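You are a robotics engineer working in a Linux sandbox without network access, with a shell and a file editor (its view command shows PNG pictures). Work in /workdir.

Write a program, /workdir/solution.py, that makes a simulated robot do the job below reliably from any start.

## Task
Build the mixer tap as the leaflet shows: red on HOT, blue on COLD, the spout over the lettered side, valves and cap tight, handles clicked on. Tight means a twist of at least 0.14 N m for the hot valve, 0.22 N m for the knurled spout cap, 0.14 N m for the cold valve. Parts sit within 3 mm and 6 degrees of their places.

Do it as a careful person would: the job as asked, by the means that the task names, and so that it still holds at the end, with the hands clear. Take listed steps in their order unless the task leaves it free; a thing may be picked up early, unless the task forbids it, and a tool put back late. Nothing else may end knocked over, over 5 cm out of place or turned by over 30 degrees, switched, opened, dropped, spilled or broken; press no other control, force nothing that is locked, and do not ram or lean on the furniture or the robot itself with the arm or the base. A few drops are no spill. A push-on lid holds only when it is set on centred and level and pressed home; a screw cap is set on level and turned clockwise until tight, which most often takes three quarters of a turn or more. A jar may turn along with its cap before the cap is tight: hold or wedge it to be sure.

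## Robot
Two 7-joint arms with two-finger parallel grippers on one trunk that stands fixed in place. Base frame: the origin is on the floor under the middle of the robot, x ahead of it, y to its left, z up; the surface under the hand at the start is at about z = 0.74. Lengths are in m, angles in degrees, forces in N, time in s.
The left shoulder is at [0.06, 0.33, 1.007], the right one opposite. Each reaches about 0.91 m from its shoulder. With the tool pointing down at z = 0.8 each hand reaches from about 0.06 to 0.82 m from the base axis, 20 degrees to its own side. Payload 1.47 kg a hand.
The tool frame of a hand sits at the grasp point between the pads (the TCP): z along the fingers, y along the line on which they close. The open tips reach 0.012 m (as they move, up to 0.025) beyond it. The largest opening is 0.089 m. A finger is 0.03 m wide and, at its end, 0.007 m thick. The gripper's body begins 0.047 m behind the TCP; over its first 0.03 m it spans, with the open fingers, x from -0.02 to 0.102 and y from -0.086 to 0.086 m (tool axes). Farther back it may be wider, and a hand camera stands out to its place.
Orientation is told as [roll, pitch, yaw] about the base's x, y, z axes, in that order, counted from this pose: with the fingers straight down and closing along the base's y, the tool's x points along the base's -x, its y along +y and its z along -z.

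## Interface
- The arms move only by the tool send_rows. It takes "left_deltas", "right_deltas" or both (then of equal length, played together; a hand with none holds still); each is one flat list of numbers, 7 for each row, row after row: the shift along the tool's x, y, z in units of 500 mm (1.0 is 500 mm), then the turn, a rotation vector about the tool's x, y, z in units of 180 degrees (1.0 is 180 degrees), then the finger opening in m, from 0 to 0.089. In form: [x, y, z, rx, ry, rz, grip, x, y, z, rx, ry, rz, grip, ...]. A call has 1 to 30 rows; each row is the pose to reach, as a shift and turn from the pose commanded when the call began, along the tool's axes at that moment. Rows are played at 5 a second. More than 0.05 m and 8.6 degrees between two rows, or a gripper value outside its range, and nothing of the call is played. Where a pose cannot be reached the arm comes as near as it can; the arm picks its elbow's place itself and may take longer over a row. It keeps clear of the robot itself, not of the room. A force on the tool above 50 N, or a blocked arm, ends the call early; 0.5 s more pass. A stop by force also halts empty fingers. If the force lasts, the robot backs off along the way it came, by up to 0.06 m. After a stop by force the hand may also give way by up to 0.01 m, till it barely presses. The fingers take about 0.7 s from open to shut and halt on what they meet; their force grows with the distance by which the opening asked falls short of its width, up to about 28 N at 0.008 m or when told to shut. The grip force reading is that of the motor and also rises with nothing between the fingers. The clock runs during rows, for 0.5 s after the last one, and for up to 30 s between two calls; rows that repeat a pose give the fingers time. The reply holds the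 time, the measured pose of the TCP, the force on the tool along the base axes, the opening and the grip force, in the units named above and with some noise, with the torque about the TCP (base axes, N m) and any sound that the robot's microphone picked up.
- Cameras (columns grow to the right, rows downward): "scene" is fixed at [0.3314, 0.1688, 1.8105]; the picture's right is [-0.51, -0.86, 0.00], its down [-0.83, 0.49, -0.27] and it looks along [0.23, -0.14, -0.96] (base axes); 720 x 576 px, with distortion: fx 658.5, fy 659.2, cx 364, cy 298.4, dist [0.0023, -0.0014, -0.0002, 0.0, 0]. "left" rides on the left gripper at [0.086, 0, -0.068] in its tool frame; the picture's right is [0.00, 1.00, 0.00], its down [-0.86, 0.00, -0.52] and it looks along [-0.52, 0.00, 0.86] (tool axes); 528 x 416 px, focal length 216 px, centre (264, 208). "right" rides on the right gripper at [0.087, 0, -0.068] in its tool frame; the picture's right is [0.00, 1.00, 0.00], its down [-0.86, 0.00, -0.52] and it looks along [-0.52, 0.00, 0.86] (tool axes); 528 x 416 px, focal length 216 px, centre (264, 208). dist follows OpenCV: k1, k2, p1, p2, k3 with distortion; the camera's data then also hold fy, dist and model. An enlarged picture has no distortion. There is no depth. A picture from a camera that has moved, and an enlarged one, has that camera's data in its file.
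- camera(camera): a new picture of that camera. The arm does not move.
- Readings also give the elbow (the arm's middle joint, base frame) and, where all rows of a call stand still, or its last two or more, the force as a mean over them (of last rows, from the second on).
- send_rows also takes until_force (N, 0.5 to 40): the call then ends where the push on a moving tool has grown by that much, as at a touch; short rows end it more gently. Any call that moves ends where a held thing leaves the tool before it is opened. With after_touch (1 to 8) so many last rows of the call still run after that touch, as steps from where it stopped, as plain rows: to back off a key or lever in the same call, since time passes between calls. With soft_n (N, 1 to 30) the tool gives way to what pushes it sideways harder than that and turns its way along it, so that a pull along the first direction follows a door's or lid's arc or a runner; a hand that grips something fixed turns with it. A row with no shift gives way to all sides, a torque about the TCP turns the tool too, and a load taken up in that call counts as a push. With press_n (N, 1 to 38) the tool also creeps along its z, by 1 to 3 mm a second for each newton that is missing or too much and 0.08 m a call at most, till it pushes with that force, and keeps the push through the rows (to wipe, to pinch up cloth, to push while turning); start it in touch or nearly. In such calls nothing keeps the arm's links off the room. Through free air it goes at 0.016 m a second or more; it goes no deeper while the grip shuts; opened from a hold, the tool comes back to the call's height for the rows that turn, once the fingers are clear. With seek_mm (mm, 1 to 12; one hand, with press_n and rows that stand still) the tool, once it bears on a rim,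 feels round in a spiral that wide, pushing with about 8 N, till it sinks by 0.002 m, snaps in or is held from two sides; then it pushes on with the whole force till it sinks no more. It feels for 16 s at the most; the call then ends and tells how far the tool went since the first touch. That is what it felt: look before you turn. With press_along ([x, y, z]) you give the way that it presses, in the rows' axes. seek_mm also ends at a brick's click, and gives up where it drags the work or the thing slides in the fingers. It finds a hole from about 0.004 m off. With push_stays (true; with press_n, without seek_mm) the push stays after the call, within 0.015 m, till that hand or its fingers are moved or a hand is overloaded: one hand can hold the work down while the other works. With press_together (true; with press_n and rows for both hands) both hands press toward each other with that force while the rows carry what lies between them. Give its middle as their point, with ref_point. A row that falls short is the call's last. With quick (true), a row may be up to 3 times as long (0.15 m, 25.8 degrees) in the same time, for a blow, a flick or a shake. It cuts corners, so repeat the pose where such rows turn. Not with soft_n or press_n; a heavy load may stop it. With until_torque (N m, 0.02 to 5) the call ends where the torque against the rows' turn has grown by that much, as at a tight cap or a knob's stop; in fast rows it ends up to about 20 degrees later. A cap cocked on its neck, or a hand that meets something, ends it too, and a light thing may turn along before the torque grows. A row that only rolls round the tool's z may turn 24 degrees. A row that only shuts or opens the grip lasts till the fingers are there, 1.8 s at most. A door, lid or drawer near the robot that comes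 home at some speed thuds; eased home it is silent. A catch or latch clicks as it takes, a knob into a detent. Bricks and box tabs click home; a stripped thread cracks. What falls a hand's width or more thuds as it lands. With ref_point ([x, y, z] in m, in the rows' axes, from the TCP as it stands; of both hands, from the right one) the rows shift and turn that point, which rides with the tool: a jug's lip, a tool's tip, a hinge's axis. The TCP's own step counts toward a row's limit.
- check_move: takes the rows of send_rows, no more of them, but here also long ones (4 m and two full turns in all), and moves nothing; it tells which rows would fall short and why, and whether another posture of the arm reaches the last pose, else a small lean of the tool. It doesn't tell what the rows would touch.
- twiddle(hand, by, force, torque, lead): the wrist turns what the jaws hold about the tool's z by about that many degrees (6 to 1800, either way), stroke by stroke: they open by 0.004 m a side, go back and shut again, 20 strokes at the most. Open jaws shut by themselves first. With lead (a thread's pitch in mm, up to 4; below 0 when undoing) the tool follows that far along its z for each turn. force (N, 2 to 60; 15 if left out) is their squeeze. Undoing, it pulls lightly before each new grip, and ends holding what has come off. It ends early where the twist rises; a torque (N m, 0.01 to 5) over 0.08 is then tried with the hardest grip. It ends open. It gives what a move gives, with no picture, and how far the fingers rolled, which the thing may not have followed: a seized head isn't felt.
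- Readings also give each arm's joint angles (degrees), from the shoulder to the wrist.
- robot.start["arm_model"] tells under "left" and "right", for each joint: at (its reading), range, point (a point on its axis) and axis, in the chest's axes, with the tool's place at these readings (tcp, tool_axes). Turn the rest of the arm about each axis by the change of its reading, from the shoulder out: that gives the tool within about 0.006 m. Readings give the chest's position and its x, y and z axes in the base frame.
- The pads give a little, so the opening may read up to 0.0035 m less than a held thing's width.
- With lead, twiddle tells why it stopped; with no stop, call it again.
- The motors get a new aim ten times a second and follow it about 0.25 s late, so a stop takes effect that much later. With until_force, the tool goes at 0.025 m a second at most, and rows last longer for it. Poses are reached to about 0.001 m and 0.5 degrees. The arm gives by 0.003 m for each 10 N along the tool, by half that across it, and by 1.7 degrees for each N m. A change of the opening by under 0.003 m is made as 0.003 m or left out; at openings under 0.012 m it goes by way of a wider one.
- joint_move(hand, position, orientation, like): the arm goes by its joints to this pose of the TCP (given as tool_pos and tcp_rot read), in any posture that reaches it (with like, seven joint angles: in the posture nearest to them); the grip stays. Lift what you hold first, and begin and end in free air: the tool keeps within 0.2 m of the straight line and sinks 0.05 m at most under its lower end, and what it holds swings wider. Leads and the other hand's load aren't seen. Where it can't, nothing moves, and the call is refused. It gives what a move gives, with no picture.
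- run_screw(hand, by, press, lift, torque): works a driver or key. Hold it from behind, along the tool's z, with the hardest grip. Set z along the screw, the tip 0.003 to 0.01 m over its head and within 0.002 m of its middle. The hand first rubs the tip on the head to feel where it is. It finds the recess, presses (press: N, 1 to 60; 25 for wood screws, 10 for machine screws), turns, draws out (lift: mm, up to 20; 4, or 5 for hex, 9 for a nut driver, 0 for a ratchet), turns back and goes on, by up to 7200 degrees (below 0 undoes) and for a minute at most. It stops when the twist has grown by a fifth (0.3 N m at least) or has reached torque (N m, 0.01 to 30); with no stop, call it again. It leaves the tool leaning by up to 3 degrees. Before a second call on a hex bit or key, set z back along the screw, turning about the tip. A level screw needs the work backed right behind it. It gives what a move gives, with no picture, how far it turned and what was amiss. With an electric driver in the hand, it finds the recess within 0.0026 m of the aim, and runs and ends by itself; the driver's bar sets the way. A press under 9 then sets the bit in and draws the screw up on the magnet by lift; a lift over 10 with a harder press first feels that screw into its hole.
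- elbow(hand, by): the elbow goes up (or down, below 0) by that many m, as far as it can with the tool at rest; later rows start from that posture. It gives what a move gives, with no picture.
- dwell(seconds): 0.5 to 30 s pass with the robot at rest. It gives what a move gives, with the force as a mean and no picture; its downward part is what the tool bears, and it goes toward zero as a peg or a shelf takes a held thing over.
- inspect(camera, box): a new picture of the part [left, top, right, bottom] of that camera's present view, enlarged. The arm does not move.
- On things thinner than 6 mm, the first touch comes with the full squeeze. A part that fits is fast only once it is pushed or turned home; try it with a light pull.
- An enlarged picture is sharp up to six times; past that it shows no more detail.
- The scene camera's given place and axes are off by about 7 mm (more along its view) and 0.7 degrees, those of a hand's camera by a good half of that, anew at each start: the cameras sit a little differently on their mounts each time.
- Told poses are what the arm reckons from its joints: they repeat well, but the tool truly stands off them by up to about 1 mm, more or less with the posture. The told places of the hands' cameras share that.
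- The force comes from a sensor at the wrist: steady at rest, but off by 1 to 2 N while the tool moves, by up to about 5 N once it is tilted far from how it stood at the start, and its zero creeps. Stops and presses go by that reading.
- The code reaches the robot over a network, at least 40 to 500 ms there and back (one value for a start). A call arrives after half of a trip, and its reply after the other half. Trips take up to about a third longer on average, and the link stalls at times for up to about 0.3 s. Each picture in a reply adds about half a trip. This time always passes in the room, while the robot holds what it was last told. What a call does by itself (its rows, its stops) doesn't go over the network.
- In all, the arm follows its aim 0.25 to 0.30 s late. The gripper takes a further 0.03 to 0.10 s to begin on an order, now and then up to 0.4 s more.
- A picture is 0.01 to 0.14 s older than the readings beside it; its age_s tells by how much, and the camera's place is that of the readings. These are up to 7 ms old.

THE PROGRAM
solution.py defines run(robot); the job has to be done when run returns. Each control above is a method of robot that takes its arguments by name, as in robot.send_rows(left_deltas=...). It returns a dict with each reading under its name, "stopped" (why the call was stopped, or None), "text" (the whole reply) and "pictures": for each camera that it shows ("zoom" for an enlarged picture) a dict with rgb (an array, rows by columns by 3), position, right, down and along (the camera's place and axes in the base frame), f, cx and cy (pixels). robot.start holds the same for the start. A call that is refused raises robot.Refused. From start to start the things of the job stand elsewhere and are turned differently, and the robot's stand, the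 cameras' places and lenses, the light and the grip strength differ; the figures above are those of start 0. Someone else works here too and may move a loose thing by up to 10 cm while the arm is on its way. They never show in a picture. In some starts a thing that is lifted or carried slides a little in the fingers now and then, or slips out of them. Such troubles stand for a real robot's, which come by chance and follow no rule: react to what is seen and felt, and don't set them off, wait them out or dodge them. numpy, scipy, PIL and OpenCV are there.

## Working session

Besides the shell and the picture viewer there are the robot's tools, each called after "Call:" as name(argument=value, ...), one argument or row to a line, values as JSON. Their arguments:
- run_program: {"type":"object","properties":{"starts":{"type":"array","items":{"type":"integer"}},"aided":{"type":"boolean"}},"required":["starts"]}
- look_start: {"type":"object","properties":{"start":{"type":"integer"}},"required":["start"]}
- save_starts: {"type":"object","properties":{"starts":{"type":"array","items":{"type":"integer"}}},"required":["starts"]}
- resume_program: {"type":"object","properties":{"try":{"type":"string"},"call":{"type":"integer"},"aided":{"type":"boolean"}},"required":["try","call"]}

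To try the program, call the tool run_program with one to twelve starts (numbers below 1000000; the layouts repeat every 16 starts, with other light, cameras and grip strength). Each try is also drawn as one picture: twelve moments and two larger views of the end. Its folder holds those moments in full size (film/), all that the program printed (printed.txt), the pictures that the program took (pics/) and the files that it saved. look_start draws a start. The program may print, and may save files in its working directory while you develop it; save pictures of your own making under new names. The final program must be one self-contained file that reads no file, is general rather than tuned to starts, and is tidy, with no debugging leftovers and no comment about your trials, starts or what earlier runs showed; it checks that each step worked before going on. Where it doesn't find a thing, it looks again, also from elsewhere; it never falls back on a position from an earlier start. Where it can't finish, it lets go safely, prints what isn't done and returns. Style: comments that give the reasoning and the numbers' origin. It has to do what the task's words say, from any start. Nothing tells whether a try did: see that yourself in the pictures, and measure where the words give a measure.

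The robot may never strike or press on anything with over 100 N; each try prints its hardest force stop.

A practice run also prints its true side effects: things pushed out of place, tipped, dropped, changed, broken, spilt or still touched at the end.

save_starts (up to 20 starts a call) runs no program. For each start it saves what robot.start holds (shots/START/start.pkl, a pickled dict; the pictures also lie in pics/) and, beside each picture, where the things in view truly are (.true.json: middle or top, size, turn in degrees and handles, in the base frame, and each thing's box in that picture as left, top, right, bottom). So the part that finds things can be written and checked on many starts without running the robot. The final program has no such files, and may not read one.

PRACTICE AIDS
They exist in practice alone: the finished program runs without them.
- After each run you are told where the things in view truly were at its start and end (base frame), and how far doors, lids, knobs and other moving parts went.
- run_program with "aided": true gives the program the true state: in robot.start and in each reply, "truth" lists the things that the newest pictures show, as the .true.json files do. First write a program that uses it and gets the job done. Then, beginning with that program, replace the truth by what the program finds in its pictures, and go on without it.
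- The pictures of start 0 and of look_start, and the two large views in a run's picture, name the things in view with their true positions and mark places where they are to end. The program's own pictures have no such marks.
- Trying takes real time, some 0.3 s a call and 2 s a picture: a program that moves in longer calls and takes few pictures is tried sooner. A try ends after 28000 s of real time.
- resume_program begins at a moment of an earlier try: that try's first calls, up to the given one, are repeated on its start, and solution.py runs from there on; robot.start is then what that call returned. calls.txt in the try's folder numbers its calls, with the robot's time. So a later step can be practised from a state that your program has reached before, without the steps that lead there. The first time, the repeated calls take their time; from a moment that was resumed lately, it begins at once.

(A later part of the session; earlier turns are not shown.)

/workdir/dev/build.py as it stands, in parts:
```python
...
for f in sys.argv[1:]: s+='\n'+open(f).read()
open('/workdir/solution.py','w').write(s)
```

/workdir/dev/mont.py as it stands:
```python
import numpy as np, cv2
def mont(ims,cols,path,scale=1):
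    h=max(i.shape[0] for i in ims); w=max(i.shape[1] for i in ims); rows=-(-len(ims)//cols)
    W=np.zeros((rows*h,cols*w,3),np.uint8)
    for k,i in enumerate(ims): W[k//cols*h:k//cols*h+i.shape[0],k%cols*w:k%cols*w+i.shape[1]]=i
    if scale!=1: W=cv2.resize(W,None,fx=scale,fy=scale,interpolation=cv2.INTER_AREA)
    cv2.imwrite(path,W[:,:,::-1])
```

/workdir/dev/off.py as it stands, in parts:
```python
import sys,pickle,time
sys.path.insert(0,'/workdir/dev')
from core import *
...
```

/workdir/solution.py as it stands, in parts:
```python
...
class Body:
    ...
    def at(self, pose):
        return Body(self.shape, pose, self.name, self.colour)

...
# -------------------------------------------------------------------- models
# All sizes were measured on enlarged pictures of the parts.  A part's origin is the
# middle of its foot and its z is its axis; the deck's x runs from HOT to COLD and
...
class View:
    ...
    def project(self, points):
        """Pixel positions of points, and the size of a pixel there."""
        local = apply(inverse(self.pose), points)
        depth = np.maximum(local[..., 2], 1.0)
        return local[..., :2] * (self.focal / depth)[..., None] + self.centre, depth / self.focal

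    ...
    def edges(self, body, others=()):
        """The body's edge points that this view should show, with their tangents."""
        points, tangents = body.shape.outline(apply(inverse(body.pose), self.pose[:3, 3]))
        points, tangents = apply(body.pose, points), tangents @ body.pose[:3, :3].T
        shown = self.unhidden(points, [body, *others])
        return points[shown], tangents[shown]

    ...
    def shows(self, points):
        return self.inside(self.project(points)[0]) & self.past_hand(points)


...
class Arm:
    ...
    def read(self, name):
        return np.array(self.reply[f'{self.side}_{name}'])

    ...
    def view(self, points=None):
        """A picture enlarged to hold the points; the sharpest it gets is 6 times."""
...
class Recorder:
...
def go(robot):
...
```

```bash
cd /workdir && cut -c1-230 runs/005_start0/printed.txt | head -90
```

```text
[('base ring', None), ('shroud', None), ('base ring', None), ('shroud', None), ('glide ring', None), ('spout', None), ('valve', 'red'), ('handle', 'red'), ('valve', 'blue'), ('handle', 'blue'), ('cap', None), ('tray', None)]
deck t[595.74, 80.9, 740.0] r[-0.0, 0.0, -5.3] corr t[3.88, 1.53, 8.66] r[-0.3, -0.2, -0.4]
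#18 touch w=89 model 12.0 t=24.7 p=[399.9, 200.9, 752.1] r=[0.0, -0.2, -179.8] F=[0.4, 0.3, 1.0] T=[0.03, -0.01, -0.02] w=88.8 gf=0.3 stop=stopped in row 12 (left hand): the force on the tool changed by as much as was asked; the c
#19   rest t=26.0 p=[400.8, 200.1, 752.2] r=[0.0, -0.3, -179.9] F=[-0.1, 0.0, 0.5] T=[-0.01, -0.01, 0.0] w=88.8 gf=0.0 stop=None
#23 touch w=66 model 19.5 t=33.1 p=[399.6, 200.3, 759.6] r=[0.0, -0.3, 179.6] F=[-0.2, 0.2, 0.8] T=[0.04, -0.03, 0.01] w=65.9 gf=0.2 stop=stopped in row 10 (left hand): the force on the tool changed by as much as was asked; the co
#24   rest t=34.4 p=[399.6, 200.3, 759.6] r=[0.0, -0.3, 179.6] F=[-0.1, 0.0, 0.5] T=[0.01, -0.03, 0.01] w=65.9 gf=0.1 stop=None
#28 touch w=52 model 22.3 t=41.2 p=[399.3, 199.8, 762.7] r=[-0.4, 0.0, -180.0] F=[0.0, 0.0, 0.1] T=[0.0, 0.0, 0.0] w=52.1 gf=0.1 stop=stopped in row 9 (left hand): the force on the tool changed by as much as was asked; the command
#29   rest t=42.4 p=[399.5, 199.9, 762.8] r=[-0.4, 0.0, -179.9] F=[-0.1, 0.0, 0.1] T=[0.0, -0.01, 0.0] w=52.1 gf=0.1 stop=None
#33 touch w=38 model 24.1 t=49.1 p=[399.8, 200.1, 764.4] r=[0.0, -0.2, -179.9] F=[0.0, 0.0, 0.1] T=[0.01, 0.0, 0.0] w=38.0 gf=0.1 stop=stopped in row 9 (left hand): the force on the tool changed by as much as was asked; the comman
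#34   rest t=50.4 p=[399.8, 200.0, 764.3] r=[0.0, -0.1, -179.9] F=[-0.1, 0.3, 0.9] T=[0.03, 0.0, 0.01] w=38.0 gf=0.2 stop=None
#38 touch w=26 model 24.9 t=57.0 p=[399.8, 200.1, 765.0] r=[0.0, -0.1, -179.9] F=[0.1, 0.0, 0.8] T=[0.05, -0.01, 0.0] w=26.0 gf=0.2 stop=stopped in row 9 (left hand): the force on the tool changed by as much as was asked; the comm
#39   rest t=58.3 p=[399.7, 200.0, 765.0] r=[0.0, -0.1, -179.9] F=[0.1, 0.1, 0.6] T=[0.04, -0.01, 0.0] w=26.0 gf=0.0 stop=None
#43 touch w=0 model 24.3 t=65.2 p=[399.6, 200.4, 764.4] r=[-0.4, 0.1, 179.6] F=[-0.4, 0.5, 1.3] T=[0.02, -0.02, -0.01] w=0.0 gf=22.6 stop=stopped in row 9 (left hand): the force on the tool changed by as much as was asked; the com
#44   rest t=66.4 p=[399.6, 200.4, 764.4] r=[-0.3, 0.2, 179.6] F=[-0.1, 0.0, 0.5] T=[0.02, -0.04, 0.0] w=0.0 gf=22.6 stop=None
plans 132 [(np.float64(0.62), 0), (np.float64(0.62), 0), (np.float64(0.62), 0), (np.float64(0.62), 0), (np.float64(0.62), 0)] 0.26303887367248535
seen base ring t[-0.6, 0.61, 0.0] r[0.0, -0.0, -0.0] [0.78865406]
left to go 0.29789973786014756
#51 down t=78.1 p=[534.8, 325.7, 768.1] r=[0.0, 0.2, -95.9] F=[-0.1, 0.1, 0.4] T=[-0.01, -0.01, -0.01] w=65.9 gf=0.0 stop=None
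#52 shut t=80.0 p=[534.8, 325.7, 768.2] r=[0.0, 0.2, -95.9] F=[-0.2, 0.2, 0.3] T=[-0.01, -0.02, 0.0] w=52.1 gf=27.9 stop=None
in hand t[-0.66, 0.59, 24.44] r[-0.0, 176.9, -0.5] expected t[-0.26, -0.11, 24.2] r[-0.2, 179.8, -0.0] [0.9855259]
#54 up t=82.4 p=[534.7, 326.1, 798.0] r=[0.0, 0.2, -95.9] F=[0.0, -0.3, -1.0] T=[0.05, 0.01, -0.01] w=52.1 gf=27.8 stop=None
in hand t[-0.62, 0.84, 24.53] r[0.0, 176.9, -0.6] expected t[-0.26, -0.11, 24.2] r[-0.2, 179.8, -0.0] [0.95784921]
in hand t[-0.99, 0.14, 24.17] r[-0.2, 175.6, -0.1]
fitting moved [-0.15  0.35  0.  ]
#63 above t=97.4 p=[509.6, 104.5, 826.0] r=[0.4, 4.3, 54.5] F=[-0.2, -0.1, -1.0] T=[0.01, -0.02, 0.0] w=52.1 gf=28.3 stop=None
left to go 1.325153928435044
#64 set t=100.3 p=[510.5, 104.9, 796.9] r=[-0.2, 4.8, 54.9] F=[-0.2, -0.5, 0.6] T=[0.01, 0.0, -0.01] w=52.1 gf=27.9 stop=stopped in row 9 (left hand): the force on the tool changed by as much as was asked; the commanded pose now l
foot at t[0.11, -0.53, -0.29] r[-0.1, 0.4, 0.1]
#65 rest t=101.5 p=[510.5, 104.8, 796.9] r=[-0.1, 4.8, 55.0] F=[-0.3, 0.2, 0.2] T=[0.02, -0.01, 0.0] w=52.1 gf=27.5 stop=None
#66 open t=102.9 p=[510.5, 104.8, 796.9] r=[-0.1, 4.8, 55.0] F=[0.1, -0.2, 0.2] T=[0.03, 0.02, 0.0] w=66.4 gf=0.1 stop=None
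after t[-87.54, 15.42, 32.58] r[-0.6, 1.1, 60.0] [0.6839245]
plans 72 [(np.float64(0.03), -40), (np.float64(0.03), -40), (np.float64(-0.01), -40), (np.float64(-0.02), -40), (np.float64(-0.04), -40)] 0.05230069160461426
seen valve t[-1.05, 1.07, 0.97] r[-0.2, -0.1, 3.9] [0.40742156]
left to go 0.4558303842047567
#75 down t=123.3 p=[491.5, 482.2, 775.1] r=[-5.1, -39.6, -2.5] F=[-0.3, -0.3, 0.6] T=[0.03, 0.03, 0.03] w=44.3 gf=0.1 stop=None
#76 shut t=124.9 p=[491.5, 482.2, 775.3] r=[-5.2, -39.6, -2.5] F=[-0.4, -0.6, 0.7] T=[0.04, 0.01, 0.04] w=30.0 gf=27.9 stop=None
in hand t[-14.08, -0.25, 36.01] r[-99.6, 99.4, -43.3] expected t[-14.08, -0.25, 36.01] r[-99.6, 99.4, -43.3] [0.]
#78 up t=127.2 p=[491.0, 482.5, 804.9] r=[-5.2, -39.5, -2.5] F=[-0.1, -0.3, -0.8] T=[0.02, -0.04, 0.02] w=30.0 gf=27.7 stop=None
in hand t[-14.08, -0.25, 36.01] r[-99.6, 99.4, -43.3] expected t[-14.08, -0.25, 36.01] r[-99.6, 99.4, -43.3] [0.]
#85 above t=143.3 p=[399.8, 233.9, 783.0] r=[-0.3, 47.1, -90.1] F=[0.1, -0.2, -0.7] T=[0.08, 0.02, 0.03] w=30.0 gf=27.9 stop=None
left to go 3.074671029727649
#86 set t=145.0 p=[400.4, 232.4, 776.3] r=[0.4, 46.8, -89.6] F=[-0.2, -0.2, 0.5] T=[0.03, -0.01, -0.01] w=30.0 gf=27.9 stop=stopped in row 4 (left hand): the force on the tool changed by as much as was asked; the commanded pose no
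foot at t[-0.29, 0.98, 1.38] r[0.2, 0.3, 0.0]
#87 rest t=146.2 p=[400.4, 232.6, 776.3] r=[0.4, 46.9, -89.6] F=[-0.2, -0.2, 0.2] T=[0.04, -0.02, -0.02] w=30.0 gf=27.8 stop=None
#88 open t=147.6 p=[400.4, 232.6, 776.3] r=[0.4, 46.9, -89.6] F=[-0.3, 0.1, -0.1] T=[0.03, -0.01, -0.02] w=49.6 gf=0.0 stop=None
after t[-210.52, 149.98, 0.7] r[-1.2, 0.0, -169.3] [0.47970005]
plans 30 [(np.float64(0.42), 0), (np.float64(0.42), 0), (np.float64(0.42), 0), (np.float64(0.42), 0), (np.float64(0.42), 0)] 0.06487655639648438
seen valve t[-0.15, 0.04, 0.0] r[0.2, -0.0, 13.2] [0.607419]
left to go 0.9746811509307634
#96 down t=160.7 p=[400.5, 250.6, 783.6] r=[0.0, -0.5, -161.8] F=[0.2, 0.0, 0.3] T=[0.0, 0.03, 0.0] w=39.7 gf=0.0 stop=None
#97 shut t=162.2 p=[400.5, 250.7, 783.7] r=[0.0, -0.5, -161.8] F=[0.2, -0.2, 0.4] T=[0.02, 0.03, 0.0] w=29.6 gf=27.9 stop=None
in hand t[-0.36, 0.92, 43.01] r[0.7, 179.7, 0.1] expected t[-0.36, 0.92, 43.01] r[0.7, 179.7, 0.1] [0.22235156]
#99 up t=164.6 p=[399.8, 250.5, 814.3] r=[0.1, -0.5, -161.8] F=[-0.2, -0.2, -0.4] T=[0.04, -0.02, -0.01] w=29.6 gf=27.9 stop=None
in hand t[-0.36, 0.92, 43.01] r[0.7, 179.7, 0.1] expected t[-0.36, 0.92, 43.01] r[0.7, 179.7, 0.1] [0.07038928]
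in hand t[-0.36, 0.92, 43.01] r[0.7, 179.7, 0.1]
fitting moved [-0.52  0.34 -0.  ]
#107 above t=177.2 p=[509.5, 103.9, 844.7] r=[0.2, 0.2, 54.2] F=[-0.1, -0.2, -0.3] T=[0.03, -0.02, 0.0] w=29.6 gf=27.6 stop=None
left to go 15.685651858890214
#108 set t=178.7 p=[509.5, 103.2, 839.2] r=[-0.3, 0.1, 54.2] F=[-0.7, 0.1, 0.2] T=[-0.02, -0.06, 0.0] w=29.6 gf=28.2 stop=stopped in row 4 (left hand): the force on the tool changed by as much as was asked; the commanded pose now 
foot at t[-0.31, -0.35, 14.17] r[-0.4, -0.3, -0.1]
#109 rest t=180.0 p=[509.5, 103.3, 839.3] r=[-0.3, 0.1, 54.2] F=[-0.5, 0.0, -0.2] T=[-0.01, -0.07, 0.0] w=29.6 gf=27.8 stop=None
#111 turn 0.0 t=182.3 p=[508.5, 103.4, 830.4] r=[-0.1, 0.3, 24.0] F=[-3.7, -0.4, 1.9] T=[0.15, 0.11, 0.03] w=29.6 gf=27.4 stop=None
#112 turn 0.1 t=184.3 p=[508.4, 103.8, 830.3] r=[-0.2, 0.2, -5.9] F=[-4.6, 1.5, 5.4] T=[0.22, 0.2, 0.03] w=29.6 gf=27.5 stop=None
#113 turn 0.2 t=186.3 p=[508.5, 104.1, 830.0] r=[-0.1, 0.2, -35.8] F=[-3.8, 1.2, 2.4] T=[0.02, 0.07, 0.01] w=29.6 gf=28.0 stop=None
#114 turn 0.3 t=188.3 p=[508.8, 104.4, 830.0] r=[0.0, 0.1, -65.7] F=[-4.2, 2.0, 2.6] T=[0.21, -0.03, -0.01] w=29.6 gf=27.9 stop=None
#117 regrip t=193.5 p=[509.3, 103.8, 829.4] r=[0.1, 0.1, 54.2] F=[-2.2, 1.3, 0.9] T=[0.06, 0.03, 0.01] w=29.6 gf=27.8 stop=None
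#118 turn 1.0 t=195.5 p=[509.3, 103.7, 829.2] r=[0.1, 0.0, 24.2] F=[-3.6, 2.8, 5.6] T=[0.15, 0.19, 0.02] w=29.6 gf=28.2 stop=None
#119 turn 1.1 t=197.5 p=[509.4, 103.7, 829.1] r=[0.0, 0.1, -5.6] F=[-1.8, 1.2, 4.1] T=[0.23, -0.03, 0.02] w=29.6 gf=27.9 stop=None
#120 turn 1.2 t=199.5 p=[509.3, 103.5, 829.0] r=[0.1, 0.0, -35.8] F=[-2.6, 1.9, 6.0] T=[0.09, 0.06, 0.03] w=29.6 gf=27.6 stop=None
#121 turn 1.3 t=201.5 p=[509.3, 103.5, 828.8] r=[0.0, 0.0, -65.6] F=[-2.3, 0.9, 4.4] T=[0.09, 0.05, 0.02] w=29.6 gf=27.8 stop=None
#124 regrip t=207.1 p=[509.4, 104.0, 826.2] r=[-0.2, -0.1, 54.3] F=[-2.3, 1.2, 0.8] T=[0.05, 0.04, 0.0] w=29.2 gf=28.1 stop=None
#125 turn 2.0 t=209.1 p=[509.5, 103.9, 826.1] r=[-0.2, -0.1, 24.4] F=[-1.4, 1.6, 3.9] T=[0.02, 0.03, 0.02] w=29.2 gf=27.7 stop=None
#126 turn 2.1 t=211.1 p=[509.6, 103.6, 826.0] r=[-0.2, -0.1, -5.6] F=[-1.3, 1.5, 4.1] T=[0.08, 0.06, 0.02] w=29.2 gf=27.6 stop=None
#127 turn 2.2 t=213.2 p=[509.5, 103.5, 825.9] r=[-0.2, -0.1, -35.8] F=[-1.5, 1.8, 4.6] T=[0.02, 0.11, 0.02] w=29.2 gf=27.9 stop=None
#128 turn 2.3 t=215.1 p=[509.3, 103.4, 825.7] r=[-0.3, -0.1, -65.7] F=[-2.0, 1.3, 3.8] T=[0.05, 0.01, 0.02] w=29.2 gf=27.8 stop=None
#131 regrip t=220.3 p=[509.1, 103.5, 823.4] r=[-0.2, 0.0, 54.3] F=[-2.4, 1.4, 0.6] T=[0.02, 0.0, -0.01] w=29.2 gf=27.7 stop=None
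#132 turn 3.0 t=222.3 p=[509.0, 103.6, 823.3] r=[-0.2, 0.1, 24.3] F=[-4.4, 2.4, 5.2] T=[-0.01, 0.0, 0.03] w=29.2 gf=27.7 stop=None
#133 turn 3.1 t=224.3 p=[509.0, 103.8, 823.2] r=[-0.2, 0.1, -5.6] F=[-4.2, 2.9, 5.1] T=[0.01, -0.03, 0.02] w=29.2 gf=28.6 stop=None
#134 turn 3.2 t=226.3 p=[509.1, 103.9, 823.0] r=[-0.2, 0.1, -35.8] F=[-3.4, 3.5, 5.1] T=[-0.06, 0.01, 0.03] w=29.2 gf=27.4 stop=None
#135 turn 3.3 t=228.3 p=[509.0, 104.2, 823.0] r=[-0.1, -0.1, -65.9] F=[-3.1, 0.9, 3.7] T=[0.1, 0.17, 0.02] w=29.2 gf=27.4 stop=None
#138 regrip t=233.5 p=[509.3, 103.7, 821.6] r=[0.1, 0.0, 54.2] F=[-2.4, 1.1, 0.6] T=[0.04, -0.02, 0.0] w=29.2 gf=27.6 stop=None
#139 turn 4.0 t=234.8 p=[509.3, 103.7, 821.7] r=[0.1, 0.0, 46.9] F=[-1.4, 0.8, 0.1] T=[0.0, -0.04, -0.02] w=29.2 gf=28.1 stop=stopped in row 4 (left hand): the torque grew by the amount asked; the commanded pose is now the measure
#140 more t=236.0 p=[509.3, 103.7, 821.7] r=[0.0, 0.0, 44.9] F=[-0.2, -0.5, 0.4] T=[0.07, 0.02, 0.08] w=29.2 gf=27.3 stop=None
#141 more t=237.2 p=[509.3, 103.7, 821.7] r=[0.0, 0.0, 43.1] F=[0.0, -0.2, 0.1] T=[0.02, 0.01, 0.09] w=29.2 gf=27.7 stop=None
#142 more t=238.4 p=[509.3, 103.7, 821.7] r=[0.0, 0.0, 41.1] F=[-0.2, -0.3, 0.0] T=[0.04, -0.02, 0.14] w=29.2 gf=28.0 stop=None
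#143 more t=239.6 p=[509.3, 103.7, 821.7] r=[0.0, 0.0, 39.1] F=[-0.4, -0.5, 0.4] T=[0.07, -0.08, 0.12] w=29.2 gf=28.1 stop=None
t: 239.6
left_tool_pos: [0.5093, 0.1037, 0.8217]
left_tcp_rot: [0.0, 0.0, 39.1]
left_wrist_force: [-0.4, -0.5, 0.4]
```

View /workdir/runs/005_start0/film.png

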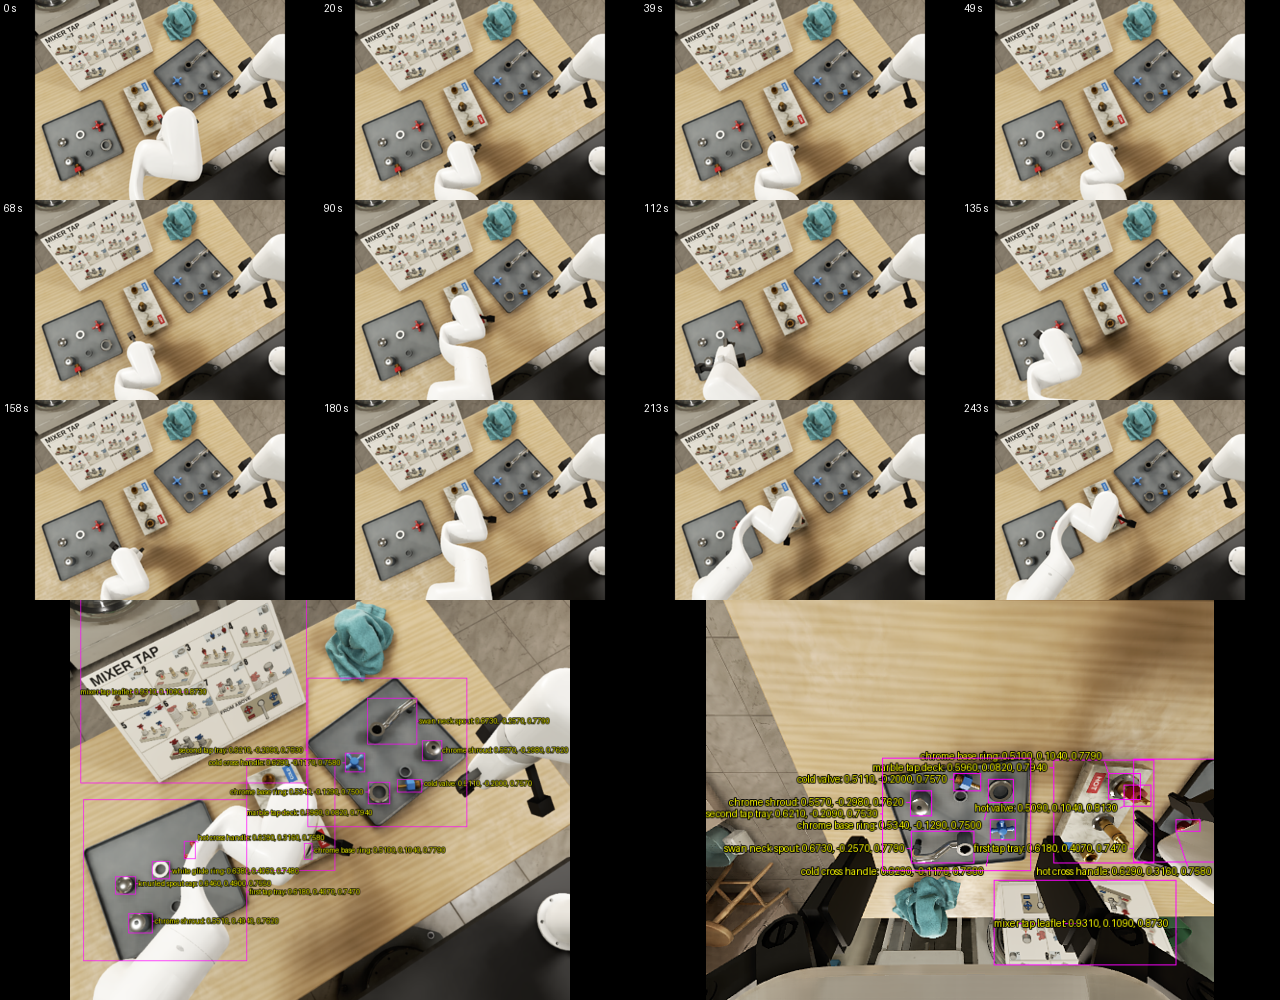

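```bash
cd /workdir && cat > dev/replay.py <<'EOF'
"""Replay a recorded run offline:  from replay import *; rb=Replay('runs/005_start0')"""
import sys,pickle,glob,os,time
import numpy as np, cv2
sys.path.insert(0,'/workdir/dev')
from mont import mont
class End(BaseException): pass
class Replay:
    class Refused(Exception): pass
    def __init__(s,run):
        s.start,s.rec=pickle.load(open(f'{run}/log.pkl','rb')); s.i=0; s.run=run
        s.files=sorted([f for f in glob.glob(f'{run}/pics/*.png') if not os.path.basename(f).startswith('000_')],key=lambda f:int(os.path.basename(f).split('_')[0]))
        s.at={}; k=0
        for i,(n,a,r) in enumerate(s.rec):
            for c in r.get('pictures',{}): s.at[i,c]=s.files[k]; k+=1
    def reply(s,i):
        r=dict(s.rec[i][2]); r['pictures']={c:dict(p,rgb=cv2.imread(s.at[i,c])[:,:,::-1].copy()) for c,p in r['pictures'].items()}
        return r
    def __getattr__(s,name):
        def call(**k):
            # moves may differ in number: skip ahead to the next recorded call of this kind, but never past a picture
            if s.i>=len(s.rec): raise End()
            if name=='inspect':
                while s.i<len(s.rec) and s.rec[s.i][0]!='inspect': s.i+=1
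                if s.i>=len(s.rec): raise End()
            elif s.rec[s.i][0]=='inspect':
                j=s.i
                while s.rec[j][0]=='inspect': j-=1
                return s.reply(j)
            s.i+=1
            return s.reply(s.i-1)
        return call
def load(path='/workdir/solution.py'):
    import types
    m=types.ModuleType('sol'); exec(compile(open(path).read(),path,'exec'),m.__dict__); return m
def draw(view,bodies,others=(),label=''):
    im=np.ascontiguousarray(view.rgb.copy())
    for b in bodies:
        p,t=view.edges(b,[o for o in others if o is not b])
        if not len(p): continue
        for (u,v),s in zip(view.project(p)[0],view.shows(p)):
            if abs(u)<3000 and abs(v)<3000: cv2.circle(im,(int(round(u*16)),int(round(v*16))),20,(0,255,0) if s else (255,0,255),-1,cv2.LINE_AA,4)
    cv2.putText(im,label,(4,18),0,.6,(255,255,0),2)
    return im
def spy_fit(m,rb,ims):
    fit=m.fit
    def f(body,views,reaches,prior,others=(),*a,**k):
        r=fit(body,views,reaches,prior,others,*a,**k)
        ims.append((rb.i,r.name,draw(views[-1],[r],others,f'#{rb.i} {r.name}'))); return r
    m.fit=f
EOF
cat > dev/t2.py <<'EOF'
from replay import *
import io,contextlib
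rb=Replay('/workdir/runs/005_start0'); m=load('/workdir/runs/005_start0/solution.py'); ims=[]; spy_fit(m,rb,ims)
with contextlib.redirect_stdout(io.StringIO()): m.go(m.Recorder(rb))
print([(i,n) for i,n,_ in ims])
mont([im for i,n,im in ims[2:]][:16],4,'/workdir/pics/a.png',.75)
for i,(n,a,r) in enumerate(rb.rec):
    if 'left_joint angles' in r and i%3==0: print(i+1,r['left_tcp_rot'],r['left_joint angles'])
print(rb.rec[108][2]['text'][:900])
EOF
cd dev && python3 t2.py
```

```text
[(15, 'deck'), (15, 'deck'), (47, 'base ring'), (53, 'base ring'), (55, 'base ring'), (60, 'base ring'), (60, 'deck'), (68, 'base ring'), (71, 'valve'), (77, 'valve'), (79, 'valve'), (90, 'valve'), (92, 'valve'), (98, 'valve'), (100, 'valve'), (104, 'valve'), (104, 'deck'), (146, 'valve')]
1 [0.1, 0.1, 45.2] [36.5, 19.3, -6.2, 89.5, 2.2, 71.4, -104.9]
16 [0.0, -0.4, -179.9] [61.9, 0.6, -40.8, 150.5, 1.0, 29.4, 20.3]
19 [0.0, -0.3, -179.9] [62.2, 10.5, -38.5, 150.1, 17.4, 22.8, 8.2]
22 [0.3, 0.1, -179.9] [65.9, 0.7, -44.8, 150.8, 1.4, 28.5, 20.0]
25 [0.3, 0.2, -179.9] [65.8, 0.6, -44.8, 150.9, 1.3, 28.4, 20.0]
28 [-0.4, 0.0, -180.0] [64.2, 7.7, -41.0, 150.7, 11.6, 24.1, 12.8]
31 [-0.1, -0.3, -180.0] [65.3, 0.7, -44.2, 150.5, 1.1, 29.3, 20.1]
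34 [0.0, -0.1, -179.9] [63.8, 7.4, -40.9, 150.7, 11.9, 24.3, 12.3]
37 [0.3, 0.3, 179.6] [65.1, 0.3, -44.1, 151.0, 0.8, 28.3, 19.9]
40 [0.1, -0.1, -179.9] [65.0, 0.8, -44.0, 150.5, 1.4, 29.0, 19.9]
43 [-0.4, 0.1, 179.6] [63.7, 7.2, -40.8, 150.9, 10.6, 24.0, 13.0]
46 [0.1, 0.2, -96.1] [50.2, 20.2, -50.8, 125.9, 22.8, 43.1, 68.1]
49 [0.2, 0.2, -95.6] [46.8, 24.5, -46.7, 126.3, 28.0, 39.6, 65.0]
52 [0.0, 0.2, -95.9] [43.9, 28.0, -43.1, 126.0, 31.7, 37.2, 62.3]
58 [-0.4, 2.8, 55.0] [37.1, 16.9, -11.9, 119.2, 8.9, 44.6, -105.7]
61 [-0.1, 4.3, 55.0] [35.9, 18.0, -11.2, 119.1, 11.0, 44.4, -107.7]
64 [-0.2, 4.8, 54.9] [34.7, 21.5, -9.9, 119.6, 13.0, 40.6, -109.6]
67 [-0.2, 4.8, 55.0] [34.8, 15.4, -10.4, 117.8, 10.1, 48.2, -107.1]
70 [0.3, -40.0, -6.4] [23.1, 4.7, -42.1, 144.4, 107.1, 19.0, 54.2]
73 [-5.1, -39.6, -2.5] [20.2, 11.9, -42.3, 143.4, 108.5, 27.9, 54.9]
76 [-5.2, -39.6, -2.5] [18.8, 17.7, -41.5, 142.3, 114.0, 32.1, 50.7]
82 [-0.2, 47.1, -90.0] [36.6, 19.1, 0.3, 130.6, -39.0, 68.7, 154.3]
85 [-0.3, 47.1, -90.1] [36.5, 20.4, 0.2, 130.6, -39.3, 67.6, 155.1]
88 [0.4, 46.9, -89.6] [36.6, 21.3, 0.1, 130.6, -39.7, 66.6, 156.0]
91 [-0.3, -0.6, -174.6] [27.3, -10.1, -14.3, 151.0, -4.1, 39.6, 21.8]
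94 [-0.3, -0.7, -161.3] [26.4, -5.1, -13.5, 152.1, -1.9, 33.6, 33.3]
97 [0.0, -0.5, -161.8] [26.6, -0.5, -13.5, 153.3, 0.4, 27.5, 30.9]
103 [0.1, 0.7, 54.2] [32.7, 14.8, -6.5, 118.3, 3.1, 47.2, -101.5]
106 [0.1, 0.7, 54.7] [32.6, 15.5, -6.4, 118.7, 3.2, 46.1, -101.1]
109 [-0.3, 0.1, 54.2] [32.7, 15.9, -6.2, 119.5, 2.7, 44.5, -101.0]
112 [-0.2, 0.2, -5.9] [23.4, 16.9, 3.5, 119.7, -1.1, 43.6, -158.4]
115 [-0.1, 0.1, -65.7] [-41.5, 65.8, 86.5, 114.1, -68.8, 77.5, -176.2]
118 [0.1, 0.0, 24.2] [-40.0, 54.5, 79.6, 115.0, -59.9, 67.8, -90.2]
121 [0.0, 0.0, -65.6] [-41.3, 64.1, 85.3, 114.3, -67.7, 75.7, -176.5]
124 [-0.2, -0.1, 54.3] [-39.9, 53.6, 78.7, 115.5, -59.5, 66.4, -60.3]
127 [-0.2, -0.1, -35.8] [-41.1, 62.2, 83.8, 114.5, -66.3, 73.5, -147.4]
130 [-0.2, 0.2, 54.4] [-39.2, 52.3, 77.2, 115.5, -58.3, 64.8, -60.8]
133 [-0.2, 0.1, -5.6] [-40.5, 58.5, 81.2, 114.9, -63.4, 70.1, -118.5]
136 [-0.1, 0.0, -66.0] [-41.5, 69.3, 87.4, 114.2, -71.8, 79.4, -175.5]
139 [0.1, 0.0, 46.9] [-39.7, 55.4, 79.0, 115.1, -61.0, 67.6, -67.0]
142 [0.0, 0.0, 41.1] [-39.9, 56.0, 79.4, 115.2, -61.5, 67.9, -72.5]
145 [0.0, 0.0, 38.9] [-42.3, 53.3, 86.1, 112.9, -56.5, 73.5, -76.7]
t: 180.0
left_tool_pos: [0.5095, 0.1033, 0.8393]
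left_tcp_rot: [-0.3, 0.1, 54.2]
left_wrist_force: [-0.5, 0.0, -0.2]
left_mean force: [-0.72, 0.05, 0.19]
left_torque: [-0.01, -0.07, 0.0]
left_gripper_width: 0.0296
left_grasp_force: 27.8
left_joint angles: [32.7, 15.9, -6.2, 119.5, 2.7, 44.5, -101.0]
left_elbow: [0.1731, 0.264, 1.275]
right_tool_pos: [0.4077, -0.2192, 1.0675]
right_tcp_rot: [0.0, 0.0, 0.0]
right_wrist_force: [-0.4, -0.1, -0.2]
right_mean force: [-0.34, -0.13, -0.18]
right_torque: [0.03, -0.05, 0.0]
right_gripper_width: 0.0888
right_grasp_force: 0.0
right_joint angles: [77.9, -35.0, -44.6, 121.1, -23.8, 85.8, -139.1]
right_elbow: [0.0669, -0.472, 1.268]
chest position: [-0.0002, 0.0001, 1.0071]
chest axes: [[1.0, 0.0, 0.0], [0.0, 1.0, 0.0], [0.0, 0.0, 1.0]]
```

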